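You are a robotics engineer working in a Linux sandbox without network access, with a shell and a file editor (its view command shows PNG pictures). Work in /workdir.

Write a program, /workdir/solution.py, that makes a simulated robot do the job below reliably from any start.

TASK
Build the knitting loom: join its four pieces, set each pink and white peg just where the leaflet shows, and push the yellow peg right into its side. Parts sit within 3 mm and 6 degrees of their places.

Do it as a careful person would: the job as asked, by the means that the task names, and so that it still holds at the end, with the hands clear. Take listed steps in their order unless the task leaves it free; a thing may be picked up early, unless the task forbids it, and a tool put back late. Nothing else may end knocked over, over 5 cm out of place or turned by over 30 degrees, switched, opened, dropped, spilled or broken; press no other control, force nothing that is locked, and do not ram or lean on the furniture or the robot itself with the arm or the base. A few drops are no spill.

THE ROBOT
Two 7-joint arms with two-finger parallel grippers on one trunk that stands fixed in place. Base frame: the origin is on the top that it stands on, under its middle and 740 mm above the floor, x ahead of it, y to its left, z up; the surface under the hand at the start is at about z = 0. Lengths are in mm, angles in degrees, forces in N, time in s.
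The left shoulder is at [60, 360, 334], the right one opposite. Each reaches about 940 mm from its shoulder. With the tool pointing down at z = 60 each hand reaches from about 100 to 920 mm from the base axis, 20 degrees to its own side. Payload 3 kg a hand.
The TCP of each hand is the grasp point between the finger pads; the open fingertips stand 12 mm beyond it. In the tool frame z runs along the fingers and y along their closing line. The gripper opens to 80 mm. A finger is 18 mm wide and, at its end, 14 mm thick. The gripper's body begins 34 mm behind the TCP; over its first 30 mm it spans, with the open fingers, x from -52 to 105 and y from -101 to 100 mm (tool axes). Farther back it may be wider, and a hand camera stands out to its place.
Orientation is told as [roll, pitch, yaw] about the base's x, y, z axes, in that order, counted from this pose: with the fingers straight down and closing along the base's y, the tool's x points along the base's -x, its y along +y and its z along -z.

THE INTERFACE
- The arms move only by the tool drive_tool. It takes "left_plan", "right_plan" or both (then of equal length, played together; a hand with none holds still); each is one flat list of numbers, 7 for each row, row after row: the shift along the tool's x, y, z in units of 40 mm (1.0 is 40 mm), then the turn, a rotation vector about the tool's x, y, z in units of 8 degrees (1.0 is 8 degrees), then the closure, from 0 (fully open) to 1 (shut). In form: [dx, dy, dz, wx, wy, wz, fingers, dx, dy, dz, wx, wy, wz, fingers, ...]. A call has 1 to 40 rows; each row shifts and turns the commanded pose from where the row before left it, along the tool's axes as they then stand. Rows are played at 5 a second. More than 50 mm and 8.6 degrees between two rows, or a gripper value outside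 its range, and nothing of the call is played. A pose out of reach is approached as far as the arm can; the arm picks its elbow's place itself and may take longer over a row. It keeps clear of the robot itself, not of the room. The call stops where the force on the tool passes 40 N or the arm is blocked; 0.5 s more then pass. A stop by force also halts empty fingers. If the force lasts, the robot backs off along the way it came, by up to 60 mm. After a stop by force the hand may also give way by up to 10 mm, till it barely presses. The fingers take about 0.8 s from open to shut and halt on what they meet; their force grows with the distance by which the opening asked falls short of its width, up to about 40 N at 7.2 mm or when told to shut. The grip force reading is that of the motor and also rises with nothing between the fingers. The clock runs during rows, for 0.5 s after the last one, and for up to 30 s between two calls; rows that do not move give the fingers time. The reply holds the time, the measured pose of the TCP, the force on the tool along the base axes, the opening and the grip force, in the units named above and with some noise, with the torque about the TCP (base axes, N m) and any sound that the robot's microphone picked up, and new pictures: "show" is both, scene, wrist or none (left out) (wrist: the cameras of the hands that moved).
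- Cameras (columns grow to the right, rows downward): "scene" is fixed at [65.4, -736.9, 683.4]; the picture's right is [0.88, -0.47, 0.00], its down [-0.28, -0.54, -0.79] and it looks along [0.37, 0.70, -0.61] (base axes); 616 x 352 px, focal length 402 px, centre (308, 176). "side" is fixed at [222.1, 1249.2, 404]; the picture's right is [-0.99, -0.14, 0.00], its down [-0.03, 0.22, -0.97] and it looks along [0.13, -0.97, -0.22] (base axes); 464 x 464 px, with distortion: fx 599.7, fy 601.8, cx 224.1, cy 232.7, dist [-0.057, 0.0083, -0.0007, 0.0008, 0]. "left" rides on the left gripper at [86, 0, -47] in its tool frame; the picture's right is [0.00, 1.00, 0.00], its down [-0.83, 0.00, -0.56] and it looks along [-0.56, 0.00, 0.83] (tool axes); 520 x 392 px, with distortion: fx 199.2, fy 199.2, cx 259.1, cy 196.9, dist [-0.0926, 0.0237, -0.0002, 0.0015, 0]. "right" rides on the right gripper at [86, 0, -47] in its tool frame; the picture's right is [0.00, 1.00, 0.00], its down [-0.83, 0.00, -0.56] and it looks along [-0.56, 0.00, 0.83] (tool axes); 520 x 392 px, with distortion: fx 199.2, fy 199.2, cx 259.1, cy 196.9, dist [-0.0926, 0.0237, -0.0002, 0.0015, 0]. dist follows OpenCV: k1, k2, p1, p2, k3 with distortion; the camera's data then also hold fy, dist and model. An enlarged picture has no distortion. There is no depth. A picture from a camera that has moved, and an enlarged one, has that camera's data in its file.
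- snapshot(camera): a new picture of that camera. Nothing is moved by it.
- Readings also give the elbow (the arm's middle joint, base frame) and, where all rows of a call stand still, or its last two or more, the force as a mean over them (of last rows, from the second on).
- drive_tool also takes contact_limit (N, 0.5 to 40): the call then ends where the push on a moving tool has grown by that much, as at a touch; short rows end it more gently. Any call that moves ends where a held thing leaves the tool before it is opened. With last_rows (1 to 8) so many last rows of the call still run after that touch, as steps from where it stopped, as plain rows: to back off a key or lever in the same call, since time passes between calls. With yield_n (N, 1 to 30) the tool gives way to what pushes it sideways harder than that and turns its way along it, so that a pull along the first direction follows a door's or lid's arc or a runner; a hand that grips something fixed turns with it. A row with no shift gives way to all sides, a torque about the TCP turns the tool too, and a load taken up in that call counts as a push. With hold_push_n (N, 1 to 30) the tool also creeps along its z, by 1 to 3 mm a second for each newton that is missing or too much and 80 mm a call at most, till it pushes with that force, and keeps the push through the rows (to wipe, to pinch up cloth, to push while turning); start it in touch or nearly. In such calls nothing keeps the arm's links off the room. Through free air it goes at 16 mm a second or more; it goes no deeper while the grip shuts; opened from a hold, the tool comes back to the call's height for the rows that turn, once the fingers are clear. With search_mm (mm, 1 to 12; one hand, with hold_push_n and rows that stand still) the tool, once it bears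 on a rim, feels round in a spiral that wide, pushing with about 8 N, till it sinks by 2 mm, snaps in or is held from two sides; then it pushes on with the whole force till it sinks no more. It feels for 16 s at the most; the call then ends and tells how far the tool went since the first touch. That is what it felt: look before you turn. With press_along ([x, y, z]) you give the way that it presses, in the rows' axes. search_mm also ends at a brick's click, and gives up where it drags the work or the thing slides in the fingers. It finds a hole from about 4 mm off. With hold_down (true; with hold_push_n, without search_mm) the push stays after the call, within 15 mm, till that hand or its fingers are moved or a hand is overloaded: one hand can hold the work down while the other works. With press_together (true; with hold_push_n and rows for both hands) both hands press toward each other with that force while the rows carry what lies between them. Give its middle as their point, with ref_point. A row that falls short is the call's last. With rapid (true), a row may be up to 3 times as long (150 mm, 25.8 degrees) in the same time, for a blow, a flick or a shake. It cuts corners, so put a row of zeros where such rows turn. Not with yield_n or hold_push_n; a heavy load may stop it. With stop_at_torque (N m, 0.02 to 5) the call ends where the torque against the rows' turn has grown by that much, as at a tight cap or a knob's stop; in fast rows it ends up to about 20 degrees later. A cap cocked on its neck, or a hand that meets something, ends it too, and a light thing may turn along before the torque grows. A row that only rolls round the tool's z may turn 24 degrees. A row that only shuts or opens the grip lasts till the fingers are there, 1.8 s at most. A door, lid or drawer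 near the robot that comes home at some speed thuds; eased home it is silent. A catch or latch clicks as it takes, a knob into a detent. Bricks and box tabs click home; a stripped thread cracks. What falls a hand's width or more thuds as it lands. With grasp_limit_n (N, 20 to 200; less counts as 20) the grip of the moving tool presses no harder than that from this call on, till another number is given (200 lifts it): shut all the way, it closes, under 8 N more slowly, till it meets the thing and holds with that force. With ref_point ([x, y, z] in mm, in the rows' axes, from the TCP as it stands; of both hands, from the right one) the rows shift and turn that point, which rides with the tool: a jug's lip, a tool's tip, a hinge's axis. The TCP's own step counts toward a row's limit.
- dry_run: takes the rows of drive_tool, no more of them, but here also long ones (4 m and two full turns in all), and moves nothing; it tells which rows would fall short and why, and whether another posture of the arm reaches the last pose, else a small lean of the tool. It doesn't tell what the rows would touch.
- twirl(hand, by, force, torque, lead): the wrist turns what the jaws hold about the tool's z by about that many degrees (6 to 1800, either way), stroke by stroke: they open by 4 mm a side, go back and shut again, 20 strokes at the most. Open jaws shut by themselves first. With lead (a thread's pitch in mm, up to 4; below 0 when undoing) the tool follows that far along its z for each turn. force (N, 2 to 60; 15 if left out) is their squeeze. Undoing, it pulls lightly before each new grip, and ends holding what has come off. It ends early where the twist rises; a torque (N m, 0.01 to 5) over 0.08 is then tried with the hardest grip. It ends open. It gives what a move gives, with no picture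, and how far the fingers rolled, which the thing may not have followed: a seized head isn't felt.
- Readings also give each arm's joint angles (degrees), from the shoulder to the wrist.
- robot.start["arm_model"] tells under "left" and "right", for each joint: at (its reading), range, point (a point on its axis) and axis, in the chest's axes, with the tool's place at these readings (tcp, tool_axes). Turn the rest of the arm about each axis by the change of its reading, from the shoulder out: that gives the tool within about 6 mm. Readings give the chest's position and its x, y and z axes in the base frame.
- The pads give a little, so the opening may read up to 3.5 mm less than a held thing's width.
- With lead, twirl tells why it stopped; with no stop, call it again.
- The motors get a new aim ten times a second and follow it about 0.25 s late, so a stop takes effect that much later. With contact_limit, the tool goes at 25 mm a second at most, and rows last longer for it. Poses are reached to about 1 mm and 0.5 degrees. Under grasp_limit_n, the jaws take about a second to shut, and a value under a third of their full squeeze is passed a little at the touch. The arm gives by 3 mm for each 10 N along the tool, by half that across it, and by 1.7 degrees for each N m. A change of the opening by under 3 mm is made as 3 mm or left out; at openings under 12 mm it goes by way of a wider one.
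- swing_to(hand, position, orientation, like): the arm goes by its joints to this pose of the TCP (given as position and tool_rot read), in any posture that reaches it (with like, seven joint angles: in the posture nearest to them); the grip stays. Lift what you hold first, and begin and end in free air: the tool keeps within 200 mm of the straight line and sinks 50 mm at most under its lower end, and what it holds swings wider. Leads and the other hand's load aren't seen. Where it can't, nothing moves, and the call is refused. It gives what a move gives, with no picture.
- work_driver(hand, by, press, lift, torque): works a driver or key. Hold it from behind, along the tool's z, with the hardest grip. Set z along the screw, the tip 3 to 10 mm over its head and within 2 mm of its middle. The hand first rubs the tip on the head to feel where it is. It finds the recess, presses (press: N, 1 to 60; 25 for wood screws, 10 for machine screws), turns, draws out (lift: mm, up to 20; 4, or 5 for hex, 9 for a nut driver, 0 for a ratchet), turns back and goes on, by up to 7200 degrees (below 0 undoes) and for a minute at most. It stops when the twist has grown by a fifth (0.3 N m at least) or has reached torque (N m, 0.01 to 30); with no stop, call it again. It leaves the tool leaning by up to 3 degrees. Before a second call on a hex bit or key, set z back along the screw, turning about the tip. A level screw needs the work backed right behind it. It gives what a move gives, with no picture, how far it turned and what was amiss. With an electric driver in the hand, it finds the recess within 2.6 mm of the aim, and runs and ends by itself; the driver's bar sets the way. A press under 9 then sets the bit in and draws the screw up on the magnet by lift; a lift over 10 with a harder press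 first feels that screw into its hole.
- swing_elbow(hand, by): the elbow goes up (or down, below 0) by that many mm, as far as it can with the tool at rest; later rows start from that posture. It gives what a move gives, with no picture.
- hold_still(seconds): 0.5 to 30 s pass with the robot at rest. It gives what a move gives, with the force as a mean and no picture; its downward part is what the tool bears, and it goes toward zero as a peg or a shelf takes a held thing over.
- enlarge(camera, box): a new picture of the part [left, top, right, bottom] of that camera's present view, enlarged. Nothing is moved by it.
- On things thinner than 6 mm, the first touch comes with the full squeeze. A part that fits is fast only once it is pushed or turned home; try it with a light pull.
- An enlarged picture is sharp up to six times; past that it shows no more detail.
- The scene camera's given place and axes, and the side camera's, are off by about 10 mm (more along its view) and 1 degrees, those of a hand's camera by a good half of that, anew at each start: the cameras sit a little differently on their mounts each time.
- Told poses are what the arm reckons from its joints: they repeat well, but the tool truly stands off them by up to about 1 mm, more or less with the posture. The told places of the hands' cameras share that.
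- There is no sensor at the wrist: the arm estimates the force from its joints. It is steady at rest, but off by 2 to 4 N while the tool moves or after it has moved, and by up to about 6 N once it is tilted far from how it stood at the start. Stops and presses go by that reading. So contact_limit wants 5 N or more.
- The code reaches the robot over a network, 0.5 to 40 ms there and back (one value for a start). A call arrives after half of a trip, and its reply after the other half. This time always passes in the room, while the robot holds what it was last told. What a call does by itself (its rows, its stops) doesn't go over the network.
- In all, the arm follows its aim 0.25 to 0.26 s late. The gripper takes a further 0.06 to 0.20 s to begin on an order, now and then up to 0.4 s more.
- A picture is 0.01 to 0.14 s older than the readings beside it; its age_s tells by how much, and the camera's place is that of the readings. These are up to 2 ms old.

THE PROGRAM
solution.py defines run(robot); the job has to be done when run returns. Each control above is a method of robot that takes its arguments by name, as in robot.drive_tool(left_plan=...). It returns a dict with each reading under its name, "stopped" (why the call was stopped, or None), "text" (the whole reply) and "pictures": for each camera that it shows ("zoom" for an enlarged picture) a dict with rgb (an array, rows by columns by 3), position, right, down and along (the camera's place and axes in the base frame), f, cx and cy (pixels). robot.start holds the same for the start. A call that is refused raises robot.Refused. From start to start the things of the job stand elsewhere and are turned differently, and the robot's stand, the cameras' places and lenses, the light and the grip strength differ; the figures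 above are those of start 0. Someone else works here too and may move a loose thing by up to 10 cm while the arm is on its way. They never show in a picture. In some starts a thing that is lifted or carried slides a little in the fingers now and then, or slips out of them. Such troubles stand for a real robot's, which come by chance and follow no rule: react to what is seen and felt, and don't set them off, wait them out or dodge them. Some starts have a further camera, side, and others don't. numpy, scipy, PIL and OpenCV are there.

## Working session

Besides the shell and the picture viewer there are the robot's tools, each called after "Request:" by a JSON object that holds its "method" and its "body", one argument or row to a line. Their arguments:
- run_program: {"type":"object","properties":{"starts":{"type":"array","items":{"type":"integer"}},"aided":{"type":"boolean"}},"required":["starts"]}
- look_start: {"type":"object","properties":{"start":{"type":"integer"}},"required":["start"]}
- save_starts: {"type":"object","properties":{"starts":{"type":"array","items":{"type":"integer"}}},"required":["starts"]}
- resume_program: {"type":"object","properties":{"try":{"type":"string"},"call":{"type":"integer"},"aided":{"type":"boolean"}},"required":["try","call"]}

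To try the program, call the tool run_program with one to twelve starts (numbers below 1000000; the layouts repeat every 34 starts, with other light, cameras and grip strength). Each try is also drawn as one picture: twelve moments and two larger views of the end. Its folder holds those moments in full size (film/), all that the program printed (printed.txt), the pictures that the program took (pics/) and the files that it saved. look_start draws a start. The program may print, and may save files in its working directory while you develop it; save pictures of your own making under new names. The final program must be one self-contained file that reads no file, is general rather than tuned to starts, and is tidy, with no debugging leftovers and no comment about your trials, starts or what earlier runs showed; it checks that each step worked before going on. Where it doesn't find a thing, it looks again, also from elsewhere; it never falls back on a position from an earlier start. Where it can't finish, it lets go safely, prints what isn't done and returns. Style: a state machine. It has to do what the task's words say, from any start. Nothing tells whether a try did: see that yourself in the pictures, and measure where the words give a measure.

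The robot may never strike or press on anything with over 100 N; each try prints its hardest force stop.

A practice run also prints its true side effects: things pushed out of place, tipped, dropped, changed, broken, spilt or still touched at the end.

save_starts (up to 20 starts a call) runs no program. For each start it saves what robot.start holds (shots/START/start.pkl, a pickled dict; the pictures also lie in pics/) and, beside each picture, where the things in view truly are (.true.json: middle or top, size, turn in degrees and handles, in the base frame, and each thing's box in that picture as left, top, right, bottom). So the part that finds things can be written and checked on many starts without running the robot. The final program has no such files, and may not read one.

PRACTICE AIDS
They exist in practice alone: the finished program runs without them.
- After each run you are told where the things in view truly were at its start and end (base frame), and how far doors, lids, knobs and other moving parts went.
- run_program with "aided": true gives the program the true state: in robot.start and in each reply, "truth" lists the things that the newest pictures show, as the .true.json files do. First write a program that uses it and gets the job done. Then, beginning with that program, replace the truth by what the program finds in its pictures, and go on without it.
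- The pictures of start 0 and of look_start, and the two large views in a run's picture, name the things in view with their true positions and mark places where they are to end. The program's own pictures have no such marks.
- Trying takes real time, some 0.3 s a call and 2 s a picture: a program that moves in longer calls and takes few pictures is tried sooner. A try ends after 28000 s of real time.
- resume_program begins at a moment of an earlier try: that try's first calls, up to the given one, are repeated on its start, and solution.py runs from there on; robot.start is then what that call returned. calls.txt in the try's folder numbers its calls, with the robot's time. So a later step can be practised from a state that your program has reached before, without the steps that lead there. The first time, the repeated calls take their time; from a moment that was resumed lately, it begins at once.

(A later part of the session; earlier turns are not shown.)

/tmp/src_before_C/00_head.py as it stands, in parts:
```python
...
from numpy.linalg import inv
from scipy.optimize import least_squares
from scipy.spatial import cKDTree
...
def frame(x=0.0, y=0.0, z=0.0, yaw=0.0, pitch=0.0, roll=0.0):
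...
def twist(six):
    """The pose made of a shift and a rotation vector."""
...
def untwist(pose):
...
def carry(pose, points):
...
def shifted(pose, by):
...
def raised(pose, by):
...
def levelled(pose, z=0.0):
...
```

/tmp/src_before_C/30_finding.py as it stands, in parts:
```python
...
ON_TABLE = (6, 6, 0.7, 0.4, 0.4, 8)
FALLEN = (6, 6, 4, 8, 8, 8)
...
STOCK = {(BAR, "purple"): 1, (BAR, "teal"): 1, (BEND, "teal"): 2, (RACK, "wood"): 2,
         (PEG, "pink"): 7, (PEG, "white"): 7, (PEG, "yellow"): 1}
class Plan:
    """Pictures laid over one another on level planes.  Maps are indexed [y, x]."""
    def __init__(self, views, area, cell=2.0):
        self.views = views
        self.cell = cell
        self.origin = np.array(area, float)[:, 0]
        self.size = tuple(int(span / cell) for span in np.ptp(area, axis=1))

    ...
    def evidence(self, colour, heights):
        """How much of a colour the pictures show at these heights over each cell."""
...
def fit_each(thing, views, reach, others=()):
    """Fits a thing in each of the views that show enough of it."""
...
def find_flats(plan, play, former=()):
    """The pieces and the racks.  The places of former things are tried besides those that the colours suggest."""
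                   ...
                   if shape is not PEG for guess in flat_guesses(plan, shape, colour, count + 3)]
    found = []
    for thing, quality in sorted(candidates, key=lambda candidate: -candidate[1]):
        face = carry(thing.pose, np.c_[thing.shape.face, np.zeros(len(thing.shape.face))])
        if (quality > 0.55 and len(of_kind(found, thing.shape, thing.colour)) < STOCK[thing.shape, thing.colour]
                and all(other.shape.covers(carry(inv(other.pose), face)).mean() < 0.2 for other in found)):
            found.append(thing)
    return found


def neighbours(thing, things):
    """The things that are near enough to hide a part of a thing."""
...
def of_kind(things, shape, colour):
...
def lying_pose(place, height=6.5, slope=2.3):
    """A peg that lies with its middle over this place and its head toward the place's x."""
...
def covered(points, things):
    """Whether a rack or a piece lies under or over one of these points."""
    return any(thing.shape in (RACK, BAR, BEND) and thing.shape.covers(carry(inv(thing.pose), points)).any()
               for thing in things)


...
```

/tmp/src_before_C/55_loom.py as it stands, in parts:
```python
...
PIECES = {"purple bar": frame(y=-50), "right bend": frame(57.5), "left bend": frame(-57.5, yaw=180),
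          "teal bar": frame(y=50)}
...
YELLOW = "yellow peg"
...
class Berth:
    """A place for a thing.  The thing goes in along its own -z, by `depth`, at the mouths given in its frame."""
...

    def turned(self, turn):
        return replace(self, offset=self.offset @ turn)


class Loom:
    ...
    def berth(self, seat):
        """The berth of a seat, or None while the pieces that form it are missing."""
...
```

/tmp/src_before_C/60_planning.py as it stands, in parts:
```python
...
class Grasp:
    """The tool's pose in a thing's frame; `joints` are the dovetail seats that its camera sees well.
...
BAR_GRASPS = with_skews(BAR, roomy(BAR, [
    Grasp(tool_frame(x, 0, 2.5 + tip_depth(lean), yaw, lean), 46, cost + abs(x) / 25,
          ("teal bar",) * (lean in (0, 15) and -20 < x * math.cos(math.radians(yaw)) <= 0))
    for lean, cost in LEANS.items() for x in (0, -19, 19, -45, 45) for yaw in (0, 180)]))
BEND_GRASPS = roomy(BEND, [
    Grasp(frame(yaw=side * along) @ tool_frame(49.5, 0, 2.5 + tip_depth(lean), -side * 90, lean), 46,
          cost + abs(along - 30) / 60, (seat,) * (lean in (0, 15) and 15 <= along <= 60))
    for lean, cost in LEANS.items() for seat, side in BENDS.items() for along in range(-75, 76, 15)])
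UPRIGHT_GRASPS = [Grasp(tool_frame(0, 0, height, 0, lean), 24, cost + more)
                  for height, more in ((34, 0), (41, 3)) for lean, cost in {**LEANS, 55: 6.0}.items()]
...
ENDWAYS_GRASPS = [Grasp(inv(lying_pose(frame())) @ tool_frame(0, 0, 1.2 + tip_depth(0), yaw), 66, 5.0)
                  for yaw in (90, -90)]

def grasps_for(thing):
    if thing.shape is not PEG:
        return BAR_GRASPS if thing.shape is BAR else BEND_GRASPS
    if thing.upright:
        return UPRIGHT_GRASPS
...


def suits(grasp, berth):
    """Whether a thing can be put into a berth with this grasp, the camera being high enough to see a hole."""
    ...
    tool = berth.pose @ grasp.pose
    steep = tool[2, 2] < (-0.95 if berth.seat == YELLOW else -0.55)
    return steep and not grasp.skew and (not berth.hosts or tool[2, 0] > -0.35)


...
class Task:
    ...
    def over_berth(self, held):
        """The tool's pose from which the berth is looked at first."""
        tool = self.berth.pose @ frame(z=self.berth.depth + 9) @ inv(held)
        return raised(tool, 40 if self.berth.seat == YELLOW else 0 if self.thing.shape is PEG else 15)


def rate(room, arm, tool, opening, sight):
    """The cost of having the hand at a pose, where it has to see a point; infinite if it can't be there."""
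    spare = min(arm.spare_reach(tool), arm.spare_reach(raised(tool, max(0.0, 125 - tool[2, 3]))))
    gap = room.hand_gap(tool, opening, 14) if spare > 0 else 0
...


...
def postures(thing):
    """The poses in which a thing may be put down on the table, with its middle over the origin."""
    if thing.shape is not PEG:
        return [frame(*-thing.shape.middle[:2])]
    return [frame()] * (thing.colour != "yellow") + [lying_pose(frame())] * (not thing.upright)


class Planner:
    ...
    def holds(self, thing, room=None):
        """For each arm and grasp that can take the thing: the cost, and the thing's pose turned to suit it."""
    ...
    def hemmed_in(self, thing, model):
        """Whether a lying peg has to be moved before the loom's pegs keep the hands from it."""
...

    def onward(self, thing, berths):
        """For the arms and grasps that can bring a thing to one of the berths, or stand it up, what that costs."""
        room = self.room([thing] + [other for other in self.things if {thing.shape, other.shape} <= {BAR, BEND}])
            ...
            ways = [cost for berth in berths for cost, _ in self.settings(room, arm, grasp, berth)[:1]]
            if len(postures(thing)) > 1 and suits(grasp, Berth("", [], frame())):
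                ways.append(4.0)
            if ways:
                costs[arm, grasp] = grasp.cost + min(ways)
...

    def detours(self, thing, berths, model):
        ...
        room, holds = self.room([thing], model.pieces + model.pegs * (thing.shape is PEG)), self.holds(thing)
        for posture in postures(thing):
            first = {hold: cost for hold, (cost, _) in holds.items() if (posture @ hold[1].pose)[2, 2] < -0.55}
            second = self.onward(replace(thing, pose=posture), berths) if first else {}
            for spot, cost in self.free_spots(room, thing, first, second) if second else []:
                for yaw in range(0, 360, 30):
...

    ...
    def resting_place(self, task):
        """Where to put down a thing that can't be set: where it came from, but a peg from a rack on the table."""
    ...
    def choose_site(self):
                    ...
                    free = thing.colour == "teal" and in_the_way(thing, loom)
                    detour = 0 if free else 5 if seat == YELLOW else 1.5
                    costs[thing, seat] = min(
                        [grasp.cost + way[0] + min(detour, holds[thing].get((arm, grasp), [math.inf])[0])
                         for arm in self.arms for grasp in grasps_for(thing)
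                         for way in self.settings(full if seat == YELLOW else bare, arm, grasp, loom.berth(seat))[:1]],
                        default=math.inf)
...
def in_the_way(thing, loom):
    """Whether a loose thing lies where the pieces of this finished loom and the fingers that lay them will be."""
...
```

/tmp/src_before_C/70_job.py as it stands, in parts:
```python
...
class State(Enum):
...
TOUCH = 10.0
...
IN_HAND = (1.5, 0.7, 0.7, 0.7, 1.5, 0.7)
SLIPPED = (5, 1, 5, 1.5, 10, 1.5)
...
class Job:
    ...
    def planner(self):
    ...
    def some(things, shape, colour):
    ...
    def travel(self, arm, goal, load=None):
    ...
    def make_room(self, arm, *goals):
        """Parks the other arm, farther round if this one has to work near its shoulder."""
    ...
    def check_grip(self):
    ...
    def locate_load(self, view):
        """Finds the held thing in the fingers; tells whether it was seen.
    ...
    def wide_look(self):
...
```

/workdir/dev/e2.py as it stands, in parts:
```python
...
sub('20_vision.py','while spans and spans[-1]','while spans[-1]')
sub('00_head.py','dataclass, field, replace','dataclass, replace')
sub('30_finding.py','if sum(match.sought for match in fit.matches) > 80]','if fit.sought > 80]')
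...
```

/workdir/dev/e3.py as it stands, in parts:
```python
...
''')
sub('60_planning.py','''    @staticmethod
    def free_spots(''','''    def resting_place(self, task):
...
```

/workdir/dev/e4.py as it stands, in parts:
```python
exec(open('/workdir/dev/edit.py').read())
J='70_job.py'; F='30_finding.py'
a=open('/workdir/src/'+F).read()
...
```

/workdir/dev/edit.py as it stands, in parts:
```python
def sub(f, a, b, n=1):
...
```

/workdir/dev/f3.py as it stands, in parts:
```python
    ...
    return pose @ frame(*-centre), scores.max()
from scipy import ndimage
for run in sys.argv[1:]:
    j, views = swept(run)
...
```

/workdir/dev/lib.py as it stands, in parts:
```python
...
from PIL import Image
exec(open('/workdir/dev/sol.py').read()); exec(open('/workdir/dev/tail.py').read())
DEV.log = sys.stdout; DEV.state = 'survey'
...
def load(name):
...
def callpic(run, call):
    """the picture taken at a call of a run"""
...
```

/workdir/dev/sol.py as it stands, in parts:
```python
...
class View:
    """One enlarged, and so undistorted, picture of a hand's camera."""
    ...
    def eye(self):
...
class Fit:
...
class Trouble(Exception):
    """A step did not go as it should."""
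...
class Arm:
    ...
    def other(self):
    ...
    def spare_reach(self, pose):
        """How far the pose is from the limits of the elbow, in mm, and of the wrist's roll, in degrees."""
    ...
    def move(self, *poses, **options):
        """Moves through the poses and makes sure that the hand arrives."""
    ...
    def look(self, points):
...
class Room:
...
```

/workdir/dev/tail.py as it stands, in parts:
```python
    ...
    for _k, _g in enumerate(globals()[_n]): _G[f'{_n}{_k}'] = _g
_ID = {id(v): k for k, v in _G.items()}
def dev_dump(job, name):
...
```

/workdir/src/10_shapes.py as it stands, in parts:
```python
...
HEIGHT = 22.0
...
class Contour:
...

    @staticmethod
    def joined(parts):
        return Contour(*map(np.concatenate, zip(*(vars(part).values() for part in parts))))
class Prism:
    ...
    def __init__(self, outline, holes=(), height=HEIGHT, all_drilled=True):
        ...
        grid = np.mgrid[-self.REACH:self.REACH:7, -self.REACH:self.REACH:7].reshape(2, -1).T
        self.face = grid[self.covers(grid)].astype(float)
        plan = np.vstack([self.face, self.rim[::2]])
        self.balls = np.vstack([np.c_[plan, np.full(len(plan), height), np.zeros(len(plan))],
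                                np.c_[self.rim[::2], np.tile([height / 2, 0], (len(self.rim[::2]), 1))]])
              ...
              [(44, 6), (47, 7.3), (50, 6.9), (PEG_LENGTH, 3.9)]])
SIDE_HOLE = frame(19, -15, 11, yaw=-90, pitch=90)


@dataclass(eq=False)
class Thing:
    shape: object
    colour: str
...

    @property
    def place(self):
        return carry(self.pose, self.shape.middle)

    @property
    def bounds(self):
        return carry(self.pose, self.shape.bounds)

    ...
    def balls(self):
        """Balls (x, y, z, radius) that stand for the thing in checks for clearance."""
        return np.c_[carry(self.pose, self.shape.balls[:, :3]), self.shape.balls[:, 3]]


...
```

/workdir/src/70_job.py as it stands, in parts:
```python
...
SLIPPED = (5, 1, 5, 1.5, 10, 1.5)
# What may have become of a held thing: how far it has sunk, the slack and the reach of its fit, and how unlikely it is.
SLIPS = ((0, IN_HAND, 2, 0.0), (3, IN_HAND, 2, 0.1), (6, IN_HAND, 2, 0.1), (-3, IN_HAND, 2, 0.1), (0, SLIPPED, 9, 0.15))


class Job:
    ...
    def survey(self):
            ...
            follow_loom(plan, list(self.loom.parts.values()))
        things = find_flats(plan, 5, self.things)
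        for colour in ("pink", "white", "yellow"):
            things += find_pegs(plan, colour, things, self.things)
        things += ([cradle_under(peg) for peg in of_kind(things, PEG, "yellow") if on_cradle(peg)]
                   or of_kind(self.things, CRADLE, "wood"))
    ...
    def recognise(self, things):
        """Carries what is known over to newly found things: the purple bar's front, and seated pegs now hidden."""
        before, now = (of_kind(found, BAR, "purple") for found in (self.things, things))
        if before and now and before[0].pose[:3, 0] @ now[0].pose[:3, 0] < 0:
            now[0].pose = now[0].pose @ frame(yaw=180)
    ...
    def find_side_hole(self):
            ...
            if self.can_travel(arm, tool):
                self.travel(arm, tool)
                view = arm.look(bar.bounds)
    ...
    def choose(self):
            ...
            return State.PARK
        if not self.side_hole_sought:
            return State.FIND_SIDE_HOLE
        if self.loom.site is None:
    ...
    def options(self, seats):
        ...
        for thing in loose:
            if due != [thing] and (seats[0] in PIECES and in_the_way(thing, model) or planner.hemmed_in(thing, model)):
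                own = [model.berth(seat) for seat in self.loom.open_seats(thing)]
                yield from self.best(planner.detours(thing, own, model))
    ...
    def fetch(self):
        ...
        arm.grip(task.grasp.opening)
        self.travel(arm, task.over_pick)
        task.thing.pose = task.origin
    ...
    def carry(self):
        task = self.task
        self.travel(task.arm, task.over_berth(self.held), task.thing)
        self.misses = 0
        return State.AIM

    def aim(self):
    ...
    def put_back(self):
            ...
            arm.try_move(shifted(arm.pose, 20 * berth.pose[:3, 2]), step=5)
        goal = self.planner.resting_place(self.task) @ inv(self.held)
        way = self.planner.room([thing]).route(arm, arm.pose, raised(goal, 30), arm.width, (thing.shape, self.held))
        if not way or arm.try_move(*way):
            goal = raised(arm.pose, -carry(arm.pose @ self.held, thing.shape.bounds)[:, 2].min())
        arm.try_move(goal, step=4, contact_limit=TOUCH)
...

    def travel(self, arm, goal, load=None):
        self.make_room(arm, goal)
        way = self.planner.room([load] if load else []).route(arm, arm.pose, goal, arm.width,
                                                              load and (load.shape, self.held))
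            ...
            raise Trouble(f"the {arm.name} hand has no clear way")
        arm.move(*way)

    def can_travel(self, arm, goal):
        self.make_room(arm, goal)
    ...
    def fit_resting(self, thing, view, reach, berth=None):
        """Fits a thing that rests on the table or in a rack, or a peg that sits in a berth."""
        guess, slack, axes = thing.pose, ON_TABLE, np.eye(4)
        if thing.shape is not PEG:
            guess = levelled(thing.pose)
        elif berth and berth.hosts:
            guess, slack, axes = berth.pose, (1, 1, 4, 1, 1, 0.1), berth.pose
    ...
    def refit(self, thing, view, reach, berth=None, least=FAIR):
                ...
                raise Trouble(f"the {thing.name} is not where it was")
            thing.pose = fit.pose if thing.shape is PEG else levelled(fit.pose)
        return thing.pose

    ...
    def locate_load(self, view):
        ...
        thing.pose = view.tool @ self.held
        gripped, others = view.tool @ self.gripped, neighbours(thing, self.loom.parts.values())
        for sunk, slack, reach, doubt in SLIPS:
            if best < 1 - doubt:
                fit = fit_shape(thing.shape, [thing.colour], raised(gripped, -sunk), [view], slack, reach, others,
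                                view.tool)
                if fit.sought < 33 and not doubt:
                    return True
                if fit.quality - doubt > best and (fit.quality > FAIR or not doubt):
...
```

```bash
cd /workdir && python - <<'EOF'
exec(open('dev/edit.py').read())
# ---- shapes
sub('10_shapes.py', '''        self.face = grid[self.covers(grid)].astype(float)
        plan = np.vstack([self.face, self.rim[::2]])
''', '''        plan = np.vstack([grid[self.covers(grid)], self.rim[::2]])
        self.solid = np.vstack([np.insert(grid[self.covers(grid)], 2, z, axis=1) for z in (4, 11, 18)]).astype(float)
''')
sub('10_shapes.py', '''SIDE_HOLE = frame(19, -15, 11, yaw=-90, pitch=90)
''', '''SIDE_HOLE = frame(19, -15, 11, yaw=-90, pitch=90)
UPSIDE_DOWN = frame(z=HEIGHT, roll=180)
ON_SIDE = [frame(z=15, roll=roll) @ frame(z=-HEIGHT / 2) for roll in (90, -90)]
ON_END = [frame(z=66.9, pitch=pitch) @ frame(z=-HEIGHT / 2) for pitch in (90, -90)]
ON_RIM = frame(z=64.9, pitch=90) @ frame(z=-HEIGHT / 2)
''')
sub('10_shapes.py', '''    @property
    def name(self):''', '''    @property
    def tumbled(self):
        """Whether this is a piece that doesn't lie flat on the table with its holes up."""
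        return self.shape in (BAR, BEND) and self.bounds[:len(self.shape.outline), 2].max() > 3.5

    @property
    def name(self):''')
sub('10_shapes.py', '''        return np.c_[carry(self.pose, self.shape.balls[:, :3]), self.shape.balls[:, 3]]
''', '''        poses = [self.pose] + [self.pose @ UPSIDE_DOWN] * bool(self.tumbled)
        return np.vstack([np.c_[carry(pose, self.shape.balls[:, :3]), self.shape.balls[:, 3]] for pose in poses])

    def settled(self):
        """The thing with its pose made exact, if it is a piece or a rack that lies about flat."""
        return self if self.shape is PEG or self.tumbled else replace(self, pose=levelled(self.pose))
''')
# ---- finding
sub('00_head.py', 'from scipy.optimize', 'from scipy import ndimage\nfrom scipy.optimize')
sub('30_finding.py', '''        self.cell = cell
''', '''        self.area = area
        self.cell = cell
''')
sub('30_finding.py', '''    found = []
    for thing, quality in sorted(candidates, key=lambda candidate: -candidate[1]):
        face = carry(thing.pose, np.c_[thing.shape.face, np.zeros(len(thing.shape.face))])
        if (quality > 0.55 and len(of_kind(found, thing.shape, thing.colour)) < STOCK[thing.shape, thing.colour]
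                and all(other.shape.covers(carry(inv(other.pose), face)).mean() < 0.2 for other in found)):
            found.append(thing)
    return found
''', '''    return likeliest(candidates)


def likeliest(candidates):
    """Of some pieces and racks, each with a quality, the best that are in stock and don't run into one another."""
    found = []
    for thing, quality in sorted(candidates, key=lambda candidate: -candidate[1]):
        if (quality > 0.55 and len(of_kind(found, thing.shape, thing.colour)) < STOCK[thing.shape, thing.colour]
                and within(carry(thing.pose, thing.shape.solid), found, 4.5).mean() < 0.2):
            found.append(thing)
    return found


def within(points, flats, distance):
    """Which points are this near to the inside of one of some pieces or racks."""
    solid = np.vstack([np.empty((0, 3))] + [carry(flat.pose, flat.shape.solid) for flat in flats])
    return cKDTree(solid).query(points)[0] < distance


class Volume:
    """How surely each cell of the space over the table has a colour that none of the known things accounts for."""
    CELL = 4.0

    def __init__(self, views, area, colour, known):
        plan = Plan(views, area, self.CELL)
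        self.corner = np.r_[plan.origin, -self.CELL / 2]
        self.cells = np.dstack([(z > 0) * plan.evidence(colour, [z]).T ** 3
                                for z in np.arange(self.corner[2], 140, self.CELL)])
        coloured = np.argwhere(self.cells > 0.1)
        self.cells[tuple(coloured[within(self.corner + self.CELL * coloured, known, 11)].T)] = 0

    def lumps(self):
        """The middles of the largest lumps of the colour."""
        labels, _ = ndimage.label(self.cells > 0.4)
        sizes = np.bincount(labels.ravel())
        return [self.corner + self.CELL * np.argwhere(labels == label).mean(0)
                for label in 1 + np.argsort(-sizes[1:])[:5] if sizes[label] > 400]

    def fill(self, shape, middle):
        """The pose at which a shape fills a lump best; it is bred from poses that are turned at random."""
        grid = np.mgrid[-84:85:7, -84:85:7, -10:33:7].reshape(3, -1).T
        shell = grid[np.abs(cKDTree(shape.solid).query(grid)[0] - 10) < 4.5]
        points = np.vstack([shape.solid, shell]) - shape.solid.mean(0)
        weights = np.r_[np.full(len(shape.solid), 1 / len(shape.solid)), np.full(len(shell), -1 / len(shell))]
        random = np.random.default_rng(0)
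        turns, places = Rotation.random(1200, random), np.tile(middle, (1200, 1))
        for spread in (0, 12, 8, 5, 3):
            turns = Rotation.from_rotvec(random.normal(0, spread, places.shape), degrees=True) * turns
            places = places + random.normal(0, spread / 2, places.shape)
            cells = (points @ turns.inv().as_matrix() + (places - self.corner)[:, None]) / self.CELL
            scores = ndimage.map_coordinates(self.cells, cells.T, order=0).T @ weights
            best = np.repeat(np.argsort(-scores)[:30], 20)
            turns, places = turns[best], places[best]
        return twist([*places[0], *turns[0].as_rotvec(degrees=True)]) @ frame(*-shape.solid.mean(0))


def tumbled_guesses(plan, flats):
    """Pieces that would account for what is left of their colour, as far as some are missing."""
    for colour in ("purple", "teal"):
        missing = [shape for shape in (BAR, BEND) if len(of_kind(flats, shape, colour)) < STOCK.get((shape, colour), 0)]
        volume = missing and Volume(plan.views, plan.area, colour, flats)
        for shape, middle in itertools.product(missing, volume and volume.lumps()):
            pose = volume.fill(shape, middle)
            for roll in (0, 45, 90, 135) if shape is BAR else (0,):
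                yield Thing(shape, colour, pose @ frame(z=HEIGHT / 2, roll=roll) @ frame(z=-HEIGHT / 2))


def confirm_tumbled(guess, views, others):
    """The piece near a guessed one, however it lies, and with its holes on the side that shows them; and its quality."""
    pose = guess.pose
    for reach in (10, 5):
        pose = fit_shape(guess.shape, [guess.colour], pose, views, FALLEN, reach, others).pose
    ways = [replace(guess, pose=way).settled() for way in (pose, pose @ UPSIDE_DOWN)]
    fits = {way: fit_each(way, views, 5, others) for way in ways}
    thing = max(ways, key=lambda way: sum((2 * fit.quality - 1) * fit.sought for fit in fits[way]))
    return thing, np.mean([fit.quality for fit in fits[thing]] or [0]) - 0.05 * thing.tumbled


def review_pieces(plan, flats):
    """The pieces and the racks, allowing for pieces that have fallen and lean or lie on another face."""
    guesses = [flat for flat in flats if flat.shape is not RACK] + list(tumbled_guesses(plan, flats))
    return likeliest([(rack, 1.0) for rack in of_kind(flats, RACK, "wood")]
                     + [confirm_tumbled(guess, plan.views, neighbours(guess, flats)) for guess in guesses])
''')
sub('30_finding.py', '''    return any(thing.shape in (RACK, BAR, BEND) and thing.shape.covers(carry(inv(thing.pose), points)).any()
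               for thing in things)''', '''    return any(thing.shape.covers(carry(inv(thing.pose), points)).any()
               for thing in things if thing.shape in (RACK, BAR, BEND) and not thing.tumbled)''')
# ---- loom
sub('55_loom.py', '''    def turned(self, turn):''', '''    @property
    def outward(self):
        return self.pose[:3, 2] if self.hosts else np.array([0.0, 0.0, 1.0])

    def turned(self, turn):''')
# ---- planning
sub('60_planning.py', '''UPRIGHT_GRASPS = [''', '''TUMBLED_GRASPS = {shape: [Grasp(inv(face) @ raised(grasp.pose, 6 * (abs(face[2, 2]) < 0.5)), 54, grasp.cost)
                          for face in faces for grasp in grasps if not grasp.skew]
                  for shape, grasps, faces in ((BAR, BAR_GRASPS, [frame(), UPSIDE_DOWN, *ON_SIDE]),
                                               (BEND, BEND_GRASPS, [frame(), UPSIDE_DOWN]))}
UPRIGHT_GRASPS = [''')
sub('60_planning.py', '''def grasps_for(thing):
    if thing.shape is not PEG:''', '''def grasps_for(thing):
    if thing.tumbled:
        return TUMBLED_GRASPS[thing.shape]
    if thing.shape is not PEG:''')
sub('60_planning.py', '''def suits(grasp, berth):''', '''def workable(tool):
    """Whether the fingers point down steeply enough, and close along a nearly level line."""
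    return tool[2, 2] < -0.55 and abs(tool[2, 1]) < 0.35


def suits(grasp, berth):''')
sub('60_planning.py', '''    steep = tool[2, 2] < (-0.95 if berth.seat == YELLOW else -0.55)
''', '''    steep = tool[2, 2] < -0.95 if berth.seat == YELLOW else workable(tool)
''')
sub('60_planning.py', '''        tool = self.berth.pose @ frame(z=self.berth.depth + 9) @ inv(held)
''', '''        tool = shifted(self.berth.pose, (self.berth.depth + 9) * self.berth.outward) @ inv(held)
''')
sub('60_planning.py', '''    spare = min(arm.spare_reach(tool), arm''', '''    if not workable(tool):
        return math.inf
    spare = min(arm.spare_reach(tool), arm''')
sub('60_planning.py', '''    """The poses in which a thing may be put down on the table, with its middle over the origin."""
    if thing.shape is not PEG:
        return [frame(*-thing.shape.middle[:2])]
    return [frame()] * (thing.colour != "yellow") + [lying_pose(frame())] * (not thing.upright)
''', '''    """The poses in which a thing may be put down on the table with its middle over the origin, the best first."""
    if thing.shape is PEG:
        return [frame()] * (thing.colour != "yellow") + [lying_pose(frame())] * (not thing.upright)
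    others = [*ON_END, *ON_SIDE, UPSIDE_DOWN] if thing.shape is BAR else [ON_RIM, UPSIDE_DOWN]
    return [shifted(pose, carry(pose, thing.shape.middle) * [-1, -1, 0]) for pose in [frame()] + others * bool(thing.tumbled)]
''')
sub('60_planning.py', '''    def onward(self, thing, berths):
        """For the arms and grasps that can bring a thing to one of the berths, or stand it up, what that costs."""''',
'''    def onward(self, thing, berths, better):
        """For the arms and grasps that can bring a thing to one of the berths, or to a better posture, the cost."""''')
sub('60_planning.py', '''            if len(postures(thing)) > 1 and suits(grasp, Berth("", [], frame())):
                ways.append(4.0)
''', '''            ways += [4 + 10 * bool(rank) for rank, pose in enumerate(better) if suits(grasp, Berth("", [], pose))]
''')
sub('60_planning.py', '''        for posture in postures(thing):
            first = {hold: cost for hold, (cost, _) in holds.items() if (posture @ hold[1].pose)[2, 2] < -0.55}
            second = self.onward(replace(thing, pose=posture), berths) if first else {}
''', '''        for rank, posture in enumerate(postures(thing)):
            first = {hold: cost for hold, (cost, _) in holds.items() if workable(posture @ hold[1].pose)}
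            second = self.onward(replace(thing, pose=posture), berths, postures(thing)[:rank]) if first else {}
''')
sub('60_planning.py', '''                    detour = 0 if free else 5 if seat == YELLOW else 1.5
''', '''                    detour = 0 if free else 5 if seat == YELLOW else 1.5
                    grasps = grasps_for(replace(thing, pose=frame()) if thing.tumbled else thing)
''')
sub('60_planning.py', '''                         for arm in self.arms for grasp in grasps_for(thing)
                         for way''', '''                         for arm in self.arms for grasp in grasps
                         for way''')
sub('60_planning.py', '''    @staticmethod
    def free_spots(''', '''    def resting_tool(self, task, held):
        """The tool's pose for that; for a thing that has swung in the fingers it leans as far as there is room."""
        place, room = self.resting_place(task), self.room([task.thing])
        swing = untwist(inv(task.grasp.pose) @ inv(held))
        for share in np.linspace(1, 0, 6):
            tool = place @ task.grasp.pose @ twist(share * swing)
            tool = raised(tool, carry(place, task.thing.shape.bounds)[:, 2].min()
                          - carry(tool @ held, task.thing.shape.bounds)[:, 2].min())
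            if workable(tool) and room.hand_gap(tool, task.grasp.opening, 2) > 0:
                break
        return tool

    @staticmethod
    def free_spots(''')
# ---- job
sub('70_job.py', '''        things = find_flats(plan, 5, self.things)
''', '''        things = find_flats(plan, 5, self.things)
        if len(self.loom.pieces) < len(PIECES):
            things = review_pieces(plan, things)
''')
sub('70_job.py', '''        before, now = (of_kind(found, BAR, "purple") for found in (self.things, things))
''', '''        before, now = ([bar for bar in of_kind(found, BAR, "purple") if not bar.tumbled] for found in (self.things, things))
''')
sub('70_job.py', '''        if not self.side_hole_sought:
''', '''        if not self.side_hole_sought and not self.some(self.things, BAR, "purple")[0].tumbled:
''')
sub('70_job.py', '''            if due != [thing] and (seats[0] in PIECES and in_the_way(thing, model) or planner.hemmed_in(thing, model)):
''', '''            amiss = seats[0] in PIECES and (thing.tumbled or in_the_way(thing, model))
            if due != [thing] and (amiss or planner.hemmed_in(thing, model)):
''')
sub('70_job.py', '''        task = self.task
        self.travel(task.arm, task.over_berth(self.held), task.thing)
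        self.misses = 0
        return State.AIM
''', '''        """Takes the thing to its berth; a piece may swing down, and is looked at before it goes across or sinks."""
        task, arm = self.task, self.task.arm
        way = self.way_to(arm, task.over_berth(self.held), task.thing)
        if task.thing.shape is PEG:
            arm.move(*way)
        else:
            for leg in (way[:2], way[2:-1]):
                arm.move(*leg)
                self.check_load(arm.look(carry(arm.pose @ self.held, task.thing.shape.bounds)))
            arm.move(way[-1], step=10, contact_limit=TOUCH)
        self.misses = 0
        return State.AIM
''')
sub('70_job.py', '''        task = self.task
        self.check_grip()
        view = self.wide_look()
        seen = self.locate_load(view)
''', '''        task, view = self.task, self.wide_look()
        seen = self.check_load(view)
''')
sub('70_job.py', '''        goal = self.planner.resting_place(self.task) @ inv(self.held)
        way = self.planner.room([thing]).route(arm, arm.pose, raised(goal, 30), arm.width, (thing.shape, self.held))
        if not way or arm.try_move(*way):
''', '''        goal = self.planner.resting_tool(self.task, self.held)
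        way = self.planner.room([thing]).route(arm, arm.pose, goal, arm.width, (thing.shape, self.held))
        if not way or arm.try_move(*way[:-1]):
''')
sub('70_job.py', '''    def travel(self, arm, goal, load=None):
        self.make_room(arm, goal)
''', '''    def way_to(self, arm, goal, load=None):
        self.make_room(arm, goal)
''')
sub('70_job.py', '''        arm.move(*way)

    def can_travel''', '''        return way

    def can_travel''')
sub('70_job.py', 'self.travel(arm, tool)', 'arm.move(*self.way_to(arm, tool))', -1)
sub('70_job.py', 'self.travel(arm, task.over_pick)', 'arm.move(*self.way_to(arm, task.over_pick))')
sub('70_job.py', '''        task = self.task
        width = PEG_LENGTH if task.grasp in ENDWAYS_GRASPS else 12 if task.thing.shape is PEG else 31
        if abs(task.arm.width - width + 0.5) > 4:
            raise Trouble(f"the {task.thing.name} is not in the grip")
''', '''        task, shape = self.task, self.task.thing.shape
        width = shape.box[2][1] if abs(task.grasp.pose[2, 1]) > 0.9 else 12 if shape is PEG else 31
        if abs(task.arm.width - width + 0.5) > 4:
            raise Trouble(f"the {task.thing.name} is not in the grip")

    def check_load(self, view):
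        """Makes sure that the thing is held and hasn't swung in the fingers; tells whether it was seen."""
        self.check_grip()
        seen = self.locate_load(view)
        if abs(untwist(self.held @ self.task.grasp.pose)[4]) > MOST_SWING:
            raise Trouble(f"the {self.task.thing.name} has swung in the fingers")
        return seen
''')
sub('70_job.py', '''        guess, slack, axes = thing.pose, ON_TABLE, np.eye(4)
        if thing.shape is not PEG:
            guess = levelled(thing.pose)
''', '''        guess, slack, axes = thing.settled().pose, ON_TABLE, np.eye(4)
        if thing.shape is not PEG:
            slack = TUMBLED if thing.tumbled else ON_TABLE
''')
sub('70_job.py', '''            thing.pose = fit.pose if thing.shape is PEG else levelled(fit.pose)
''', '''            thing.pose = replace(thing, pose=fit.pose).settled().pose
''')
sub('70_job.py', '''# What may have become of a held thing: how far it has sunk, the slack and the reach of its fit, and how unlikely it is.
SLIPS = ((0, IN_HAND, 2, 0.0), (3, IN_HAND, 2, 0.1), (6, IN_HAND, 2, 0.1), (-3, IN_HAND, 2, 0.1), (0, SLIPPED, 9, 0.15))
''', '''TUMBLED = (5, 5, 1.5, 4, 4, 8)
MOST_SWING = 12.0
# What may have become of a held thing: how far it has sunk and swung, the slack and the reaches of its fits, and how
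# unlikely that is.
SLIPS = ([(0, 0, IN_HAND, [2], 0.0)] + [(sunk, 0, IN_HAND, [2], 0.1) for sunk in (3, 6, -3)]
         + [(0, 0, SLIPPED, [9], 0.15)]
         + [(8, swing, SLIPPED, [12, 4], 0.4) for swing in (0, 20, -20, 40, -40, 60, -60, 80, -80)])
''')
sub('70_job.py', '''        gripped, others = view.tool @ self.gripped, neighbours(thing, self.loom.parts.values())
        for sunk, slack, reach, doubt in SLIPS:
            if best < 1 - doubt:
                fit = fit_shape(thing.shape, [thing.colour], raised(gripped, -sunk), [view], slack, reach, others,
                                view.tool)
                if fit.sought < 33 and not doubt:
''', '''        gripped, others = self.gripped, neighbours(thing, self.loom.parts.values())
        for sunk, swing, slack, reaches, doubt in SLIPS:
            if best < 1 - doubt:
                fit = Fit(raised(view.tool @ frame(pitch=swing) @ gripped, -sunk), [])
                for reach in reaches:
                    fit = fit_shape(thing.shape, [thing.colour], fit.pose, [view], slack, reach, others, view.tool)
                if fit.sought < 33 and not doubt:
''')
sub('/workdir/dev/tail.py', '''_ID = {id(v)''', '''for _s, _n in ((BAR, 'TBAR'), (BEND, 'TBEND')):
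    for _k, _g in enumerate(TUMBLED_GRASPS[_s]): _G[f'{_n}{_k}'] = _g
_ID = {id(v)''')
EOF
grep -n "\.face\b" src/*.py dev/ksim.py; bash dev/build.sh dev/tail.py
cat > dev/f4.py <<'EOF'
exec(open('/workdir/dev/lib.py').read())
DEV.state = 'x'; os.chdir('/tmp')
for run, c, p in (('038_start90', 86, 88), ('038_start75', 66, 68), ('051_start122', 114, 116), ('042_start91', 120, 122), ('047_start36', 64, 66), ('042_start67', 119, 121), ('048_start110', 66, 68), ('048_start120', 134, 136)):
    j = load(f'/workdir/runs/{run}/st{c:04d}_carry.pkl'); arm = j.task.arm
    j.__dict__.setdefault('gripped', j.held)
    v = View(callpic(run, p), arm.camera, None, arm.width); DEV.calls = int(run[9:])
    t0 = time.time(); print(run)
    print('  =>', j.locate_load(v), untwist(j.held @ j.task.grasp.pose), round(time.time() - t0, 1))
EOF
python dev/f4.py
```

```text
038_start90
      fit 90 P teal r 2 q 0.18 n 130 [ 0.1   0.34 -0.48] [0.66 0.13 0.61]
      fit 90 P teal r 2 q 0.11 n 131 [-0.37  0.5   0.25] [0.22 0.92 0.06]
      fit 90 P teal r 2 q 0.15 n 139 [-0.2  -0.17  0.26] [ 0.28 -0.13 -0.39]
      fit 90 P teal r 2 q 0.12 n 144 [-0.36 -0.06  0.05] [0.55 0.17 0.24]
      fit 90 P teal r 9 q 0.5 n 230 [ 1.08 -0.47 14.12] [-0.37 20.27  2.91]
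      fit 90 P teal r 12 q 0.22 n 144 [-1.01  1.42 -2.16] [-0.02  9.71  1.69]
      fit 90 P teal r 4 q 0.22 n 145 [-0.04  0.1   0.06] [ 0.02  0.04 -0.11]
      fit 90 P teal r 12 q 0.46 n 232 [-0.91 -1.06  1.51] [1.33 1.14 2.88]
      fit 90 P teal r 4 q 0.47 n 232 [-0.22 -0.12  0.25] [0.18 0.05 0.07]
      fit 90 P teal r 12 q 0.12 n 126 [-2.78  1.2  -7.73] [-1.43  2.52 -0.12]
      fit 90 P teal r 4 q 0.14 n 140 [2.   0.57 1.1 ] [-0.78  4.98  0.57]
      fit 90 P teal r 12 q 0.17 n 133 [ 1.1  -0.02 -1.44] [-0.85 -1.98  1.41]
      fit 90 P teal r 4 q 0.18 n 133 [ 0.79  0.19 -0.2 ] [ 0.46  0.3  -0.21]
      fit 90 P teal r 12 q 0.19 n 113 [-0.42  0.72  1.35] [-0.13 -0.45  0.75]
      fit 90 P teal r 4 q 0.12 n 111 [-0.64  0.26 -0.63] [-0.71  6.42  0.05]
      fit 90 P teal r 12 q 0.19 n 162 [ 2.96 -0.08  5.26] [-1.42 13.67  2.21]
      fit 90 P teal r 4 q 0.25 n 159 [ 0.45  0.68 -0.15] [0.22 1.67 0.91]
      fit 90 P teal r 12 q 0.14 n 97 [1.23 0.67 0.09] [ 0.2   6.05 -0.43]
      fit 90 P teal r 4 q 0.15 n 99 [ 0.52 -0.36 -1.33] [-0.93 -3.91  0.38]
      fit 90 P teal r 12 q 0.24 n 139 [ 0.42 -0.57  0.45] [-0.23 -4.65  1.95]
      fit 90 P teal r 4 q 0.21 n 149 [-0.33  0.03  1.51] [0.27 0.84 1.11]
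      fit 90 P teal r 12 q 0.19 n 145 [5.47 1.18 1.19] [ -0.98 -17.34  -0.47]
      fit 90 P teal r 4 q 0.23 n 173 [ 2.52 -0.39  2.61] [-0.23 -4.69 -0.79]
  => False [ 0.03  0.    0.12  0.08  0.   -0.01] 0.6
038_start75
      fit 75 P teal r 2 q 0.04 n 140 [ 0.18 -0.43  0.59] [ 0.28 -0.25  0.27]
      fit 75 P teal r 2 q 0.14 n 140 [ 1.17 -0.11  0.72] [0.81 0.32 0.23]
      fit 75 P teal r 2 q 0.2 n 145 [ 1.6  -0.08  0.08] [-0.46  1.05  0.82]
      fit 75 P teal r 2 q 0.06 n 150 [-0.04 -0.3  -0.05] [ 0.48 -0.19  0.12]
      fit 75 P teal r 9 q 0.43 n 145 [-0.93 -0.94  8.56] [0.96 1.89 3.72]
      fit 75 P teal r 12 q 0.79 n 168 [-2.45 -1.96  0.58] [0.74 1.86 7.01]
      fit 75 P teal r 4 q 0.79 n 168 [-0.01 -0.04  0.01] [-0.   -0.    0.04]
      fit 75 P teal r 12 q 0.13 n 143 [-9.4   0.73 -2.93] [ 2.54 -8.84  0.57]
      fit 75 P teal r 4 q 0.11 n 147 [ 0.83 -0.46 -0.28] [0.45 0.31 0.7 ]
      fit 75 P teal r 12 q 0.12 n 144 [ 2.55 -0.65  0.59] [ 1.1  11.66 -0.45]
      fit 75 P teal r 4 q 0.13 n 146 [ 2.44  0.1  -0.72] [0.43 2.32 0.16]
      fit 75 P teal r 12 q 0.14 n 225 [-4.53 -0.7   2.17] [-1.33 -0.78 -0.12]
      fit 75 P teal r 4 q 0.14 n 224 [-0.53  0.14  0.55] [-0.31  0.25 -0.1 ]
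      fit 75 P teal r 12 q 0.22 n 104 [ 1.64  0.06 -3.05] [ -1.71 -13.99  -0.33]
      fit 75 P teal r 4 q 0.2 n 104 [-0.24  0.04  0.17] [-0.29  0.21 -0.36]
      fit 75 P teal r 12 q 0.15 n 169 [ 4.59 -1.28 -1.5 ] [-0.58  2.96 -2.62]
      fit 75 P teal r 4 q 0.11 n 168 [1.34 0.34 0.04] [-0.02  1.   -0.74]
      fit 75 P teal r 12 q 0.2 n 105 [-1.11  0.18  1.06] [-1.3   5.28 -0.45]
      fit 75 P teal r 4 q 0.21 n 104 [-0.42  0.01  0.15] [-0.43  0.29 -0.56]
      fit 75 P teal r 12 q 0.08 n 176 [ 4.62 -1.7  10.  ] [-1.3   5.27 -1.01]
      fit 75 P teal r 4 q 0.11 n 168 [ 2.45 -0.16 -0.44] [-1.38  5.5   2.45]
      fit 75 P teal r 12 q 0.2 n 118 [ 6.95 -0.71 -4.41] [-1.17 11.3   0.26]
      fit 75 P teal r 4 q 0.21 n 118 [-0.02  0.    0.01] [0.03 0.01 0.09]
  => True [-4.72 -0.16  8.56  1.1   1.78  7.03] 0.6
051_start122
      fit 122 P teal r 2 q 0.1 n 178 [ 0.14 -0.38 -0.15] [0.45 1.05 0.31]
      fit 122 P teal r 2 q 0.09 n 183 [0.55 0.45 0.67] [-0.26  0.56 -0.14]
      fit 122 P teal r 2 q 0.08 n 179 [-0.03  0.2  -0.57] [ 0.59  0.79 -0.37]
      fit 122 P teal r 2 q 0.06 n 193 [ 0.1   0.25 -0.42] [-0.23 -0.18 -0.2 ]
      fit 122 P teal r 9 q 0.15 n 193 [ 8.22  1.08 -2.9 ] [-1.49  4.89  0.01]
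      fit 122 P teal r 12 q 0.1 n 178 [4.21 1.29 6.79] [-0.84 14.7  -2.04]
      fit 122 P teal r 4 q 0.11 n 174 [-0.66  1.31  0.57] [-0.84 -0.52 -1.72]
      fit 122 P teal r 12 q 0.1 n 179 [1.46 1.56 0.89] [-2.56 -4.51 -1.83]
      fit 122 P teal r 4 q 0.12 n 175 [-0.31  0.95 -1.41] [ 0.37 -1.24 -1.51]
      fit 122 P teal r 12 q 0.11 n 171 [ 1.5   2.21 -2.35] [-0.43 -2.17  2.18]
      fit 122 P teal r 4 q 0.12 n 154 [ 1.94  0.44 -2.7 ] [-0.7  -2.1  -0.81]
      fit 122 P teal r 12 q 0.13 n 159 [ 2.37 -0.87  0.43] [-0.42 -1.01 -0.73]
      fit 122 P teal r 4 q 0.14 n 158 [-2.    0.2  -2.86] [-0.94 -3.9   0.68]
      fit 122 P teal r 12 q 0.21 n 121 [-0.71  3.29 -3.12] [-1.19  7.16  0.94]
      fit 122 P teal r 4 q 0.21 n 117 [-1.86  0.38  1.41] [-1.17  1.08 -0.4 ]
      fit 122 P teal r 12 q 0.42 n 197 [20.54 -0.01 -3.95] [ 0.42 30.07  3.21]
      fit 122 P teal r 4 q 0.46 n 185 [ 1.35  0.19 -1.94] [-0.17  0.35 -0.37]
      fit 122 P teal r 12 q 0.2 n 116 [ 3.13  1.36 -2.36] [-0.87 20.52  0.33]
      fit 122 P teal r 4 q 0.22 n 114 [-0.28  0.06  0.77] [0.   3.62 0.03]
      fit 122 P teal r 12 q 0.48 n 183 [13.76  0.43 -7.68] [ 0.14 10.5   2.54]
      fit 122 P teal r 4 q 0.46 n 180 [ 0.17  0.05 -0.21] [-0.09  0.02 -0.07]
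      fit 122 P teal r 12 q 0.39 n 124 [19.26  1.06 -7.43] [ 1.1  -9.48  1.02]
      fit 122 P teal r 4 q 0.36 n 123 [2.49 0.66 0.62] [ 2.36 -1.63  1.78]
  => False [-0.42  0.   -0.13  0.06  0.33  0.04] 0.5
042_start91
      fit 91 P teal r 2 q 0.18 n 239 [0.65 0.29 1.04] [ 0.71 -2.19 -0.5 ]
      fit 91 P teal r 2 q 0.17 n 231 [1.63 0.44 0.19] [ 0.33 -0.51  0.41]
      fit 91 P teal r 2 q 0.17 n 233 [ 0.82  0.38 -0.46] [ 0.19 -2.49  0.22]
      fit 91 P teal r 2 q 0.06 n 218 [ 0.38 -0.51  0.01] [0.59 0.92 0.17]
      fit 91 P teal r 9 q 0.96 n 235 [4.12 2.14 2.42] [-1.87 -0.07  2.76]
  => True [ 1.88  0.3   1.58 -1.72  0.1   2.58] 0.1
047_start36
      fit 36 P teal r 2 q 0.1 n 155 [ 1.48 -0.15 -0.46] [-0.46  1.11 -0.78]
      fit 36 P teal r 2 q 0.14 n 163 [ 0.59 -0.35 -0.19] [-0.78  1.2  -0.16]
      fit 36 P teal r 2 q 0.1 n 165 [-0.63  0.22  0.1 ] [ 0.05 -0.95 -0.48]
      fit 36 P teal r 2 q 0.12 n 172 [-0.12  0.7   0.16] [0.16 1.74 0.04]
      fit 36 P teal r 9 q 0.13 n 165 [1.69 1.38 3.16] [-0.91  1.36  0.39]
      fit 36 P teal r 12 q 0.14 n 167 [ 1.41  2.09 -0.21] [ 0.11 -3.8  -0.86]
      fit 36 P teal r 4 q 0.16 n 164 [ 1.86  0.37 -1.22] [-0.16  0.18  0.17]
      fit 36 P teal r 12 q 0.34 n 140 [ 0.32  0.02 -4.27] [-2.34 -1.85  0.15]
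      fit 36 P teal r 4 q 0.4 n 148 [-1.41 -0.17  0.31] [-2.11 -0.36  1.05]
      fit 36 P teal r 12 q 0.16 n 190 [-4.53  0.91 -5.46] [-0.4   7.8  -2.59]
      fit 36 P teal r 4 q 0.16 n 190 [-0.65  0.22  0.64] [-1.62 -0.33 -0.45]
      fit 36 P teal r 12 q 0.0 n 0 [-0.  0. -0.] [0. 0. 0.]
      fit 36 P teal r 4 q 0.0 n 0 [ 0.  0. -0.] [ 0. -0.  0.]
      fit 36 P teal r 12 q 0.08 n 206 [-0.63 -1.12 -5.41] [ 2.46  7.94 -1.39]
      fit 36 P teal r 4 q 0.12 n 199 [-1.25  0.16 -0.15] [-0.06  3.09 -0.47]
      fit 36 P teal r 12 q 0.25 n 77 [-9.35  2.92 -5.31] [ 1.25 12.87  1.55]
      fit 36 P teal r 4 q 0.25 n 77 [-0.48  0.28 -0.49] [ 0.99 -1.58  0.37]
      fit 36 P teal r 12 q 0.12 n 198 [-4.96  1.68  0.18] [-1.64  2.47  1.87]
      fit 36 P teal r 4 q 0.28 n 202 [-0.51  2.46  0.21] [-3.22 -5.8   3.21]
      fit 36 P teal r 12 q 0.23 n 75 [ 0.02  1.58 -0.07] [-0.56  0.44  0.34]
      fit 36 P teal r 4 q 0.24 n 75 [-3.18 -0.08 -0.55] [0.29 3.07 0.02]
      fit 36 P teal r 12 q 0.22 n 217 [-3.58  0.3   1.3 ] [-1.52 -4.38  0.4 ]
      fit 36 P teal r 4 q 0.21 n 216 [-2.43 -0.54  1.67] [-0.45  2.17  0.24]
  => False [ 0.06  0.    0.53 -0.39  0.16  0.35] 0.5
042_start67
      fit 67 P teal r 2 q 0.41 n 241 [-0.97 -0.11  0.47] [-0.19 -0.6  -0.14]
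      fit 67 P teal r 2 q 0.21 n 245 [-1.    0.06 -0.12] [-0.53 -0.23 -0.2 ]
      fit 67 P teal r 2 q 0.1 n 249 [-0.01  0.06  0.31] [-0.25 -0.22 -0.08]
      fit 67 P teal r 2 q 0.21 n 253 [-0.8  -0.53  0.51] [-0.1   0.19  0.35]
      fit 67 P teal r 9 q 0.44 n 241 [-3.3  -0.25  2.39] [ 0.4   0.1  -0.81]
      fit 67 P teal r 12 q 0.44 n 241 [-5.44 -0.29 -5.29] [ 0.42  0.13 -0.8 ]
      fit 67 P teal r 4 q 0.45 n 241 [-0.04 -0.01 -0.01] [-0.03 -0.04  0.  ]
      fit 67 P teal r 12 q 0.26 n 248 [-9.46 -0.39 -6.2 ] [ -1.59 -11.41   0.11]
      fit 67 P teal r 4 q 0.27 n 248 [ 0.03 -0.02  0.14] [-0.27 -0.05  0.16]
      fit 67 P teal r 12 q 0.45 n 241 [-2.62 -0.28  4.03] [ 0.54 20.11 -0.72]
      fit 67 P teal r 4 q 0.44 n 241 [-0.06 -0.01  0.02] [ 0.01 -0.01  0.01]
      fit 67 P teal r 12 q 0.05 n 255 [-4.37 -0.48  3.98] [-0.4  -2.94 -0.64]
      fit 67 P teal r 4 q 0.05 n 254 [-1.88  0.62  1.19] [-0.07 -0.48 -1.18]
      fit 67 P teal r 12 q 0.11 n 185 [0.49 0.29 9.31] [ 0.23 33.02  0.06]
      fit 67 P teal r 4 q 0.44 n 242 [-2.03  0.44  3.53] [ 0.32  7.15 -1.22]
      fit 67 P teal r 12 q 0.07 n 255 [-1.88 -0.62  5.04] [-0.54  5.96  0.36]
      fit 67 P teal r 4 q 0.07 n 256 [ 0.19  0.16 -0.73] [-0.16 -0.99  0.09]
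      fit 67 P teal r 12 q 0.16 n 138 [-4.28  0.71 -0.73] [ 1.81 22.35 -0.51]
      fit 67 P teal r 4 q 0.18 n 140 [-1.46  0.18  0.9 ] [ 0.6   1.55 -0.43]
      fit 67 P teal r 12 q 0.07 n 235 [-8.7  -0.34  5.25] [-0.66 -9.32 -0.5 ]
      fit 67 P teal r 4 q 0.06 n 233 [-1.26 -0.27  1.16] [-0.42  0.64 -0.39]
      fit 67 P teal r 12 q 0.08 n 91 [-0.02  0.03 -3.17] [ 0.17 -2.18  0.42]
      fit 67 P teal r 4 q 0.13 n 92 [ 4.35  0.01 -1.03] [-1.23 -5.49  0.78]
  => True [-0.26 -0.21  0.62 -0.25 -0.46  0.19] 0.7
048_start110
      fit 110 P purple r 2 q 0.6 n 212 [ 0.23  0.17 -0.39] [ 0.12  0.04 -0.38]
      fit 110 P purple r 2 q 0.07 n 169 [0.12 0.67 0.25] [ 0.2   1.04 -0.88]
      fit 110 P purple r 2 q 0.06 n 170 [ 0.61 -0.28  0.12] [0.24 1.68 0.06]
      fit 110 P purple r 2 q 0.27 n 218 [ 0.56 -0.68  0.81] [0.7  0.74 0.3 ]
      fit 110 P purple r 9 q 0.6 n 213 [ 0.22  0.15 -0.41] [ 0.1   0.02 -0.35]
      fit 110 P purple r 12 q 0.14 n 170 [ 1.29  1.91 -3.26] [-1.35 -1.74 -1.35]
      fit 110 P purple r 4 q 0.13 n 174 [-0.19  0.14  0.15] [-1.16 -0.06  0.34]
      fit 110 P purple r 12 q 0.17 n 206 [-3.82  0.53 -3.63] [-0.51 -9.38 -0.5 ]
      fit 110 P purple r 4 q 0.18 n 205 [ 0.63  0.68 -0.42] [-0.4   0.17 -0.55]
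      fit 110 P purple r 12 q 0.38 n 182 [-0.6  -0.67 -2.48] [ 1.01 18.26  1.02]
      fit 110 P purple r 4 q 0.47 n 182 [0.77 0.49 0.51] [-0.97  1.27 -0.77]
      fit 110 P purple r 12 q 0.16 n 194 [10.73 -0.56  8.42] [0.19 8.4  0.18]
      fit 110 P purple r 4 q 0.15 n 194 [ 0.25 -0.15 -0.1 ] [ 0.14 -0.17  0.43]
      fit 110 P purple r 12 q 0.12 n 105 [ 1.41  1.3  -0.63] [-0.02 21.64 -1.35]
      fit 110 P purple r 4 q 0.12 n 106 [ 0.06 -0.08 -0.03] [ 0.75 -0.13  0.01]
      fit 110 P purple r 12 q 0.12 n 170 [ 9.2  -0.74 -3.74] [-0.78 -9.51 -0.44]
      fit 110 P purple r 4 q 0.16 n 166 [ 1.64  0.01 -2.44] [-0.12 -0.02 -0.23]
      fit 110 P purple r 12 q 0.18 n 83 [-1.73 -0.09  1.4 ] [ 1.4  -8.93  0.15]
      fit 110 P purple r 4 q 0.25 n 89 [ 2.71 -0.11 -2.02] [ 0.57 -5.61  0.3 ]
      fit 110 P purple r 12 q 0.12 n 114 [ 3.85 -1.1  -0.42] [  1.45 -22.14   0.88]
      fit 110 P purple r 4 q 0.1 n 117 [-0.32 -0.08  0.31] [ 0.33 -0.25 -0.61]
      fit 110 P purple r 12 q 0.26 n 102 [ 3.41 -1.7   0.28] [-1.69 -3.83 -1.74]
      fit 110 P purple r 4 q 0.36 n 106 [1.18 0.07 1.86] [ 1.83 -4.52  1.29]
  => True [ 0.19  0.08 -0.61  0.34 -0.13  0.11] 0.7
048_start120
      fit 120 P teal r 2 q 0.56 n 190 [-0.46 -0.04  0.67] [ 0.21  0.11 -0.55]
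      fit 120 P teal r 2 q 0.76 n 191 [ 2.34  0.04 -2.53] [-0.15 -0.42 -0.49]
      fit 120 P teal r 2 q 0.09 n 179 [ 0.54 -0.99 -0.79] [0.22 0.34 0.24]
      fit 120 P teal r 2 q 0.31 n 195 [-0.46 -0.34  2.24] [-0.04 -1.15 -0.11]
      fit 120 P teal r 9 q 0.94 n 187 [ 3.28 -0.05  0.02] [ 0.16 -0.25 -0.56]
  => True [ 3.01 -0.04  0.46 -0.21 -0.06 -0.33] 0.1
```

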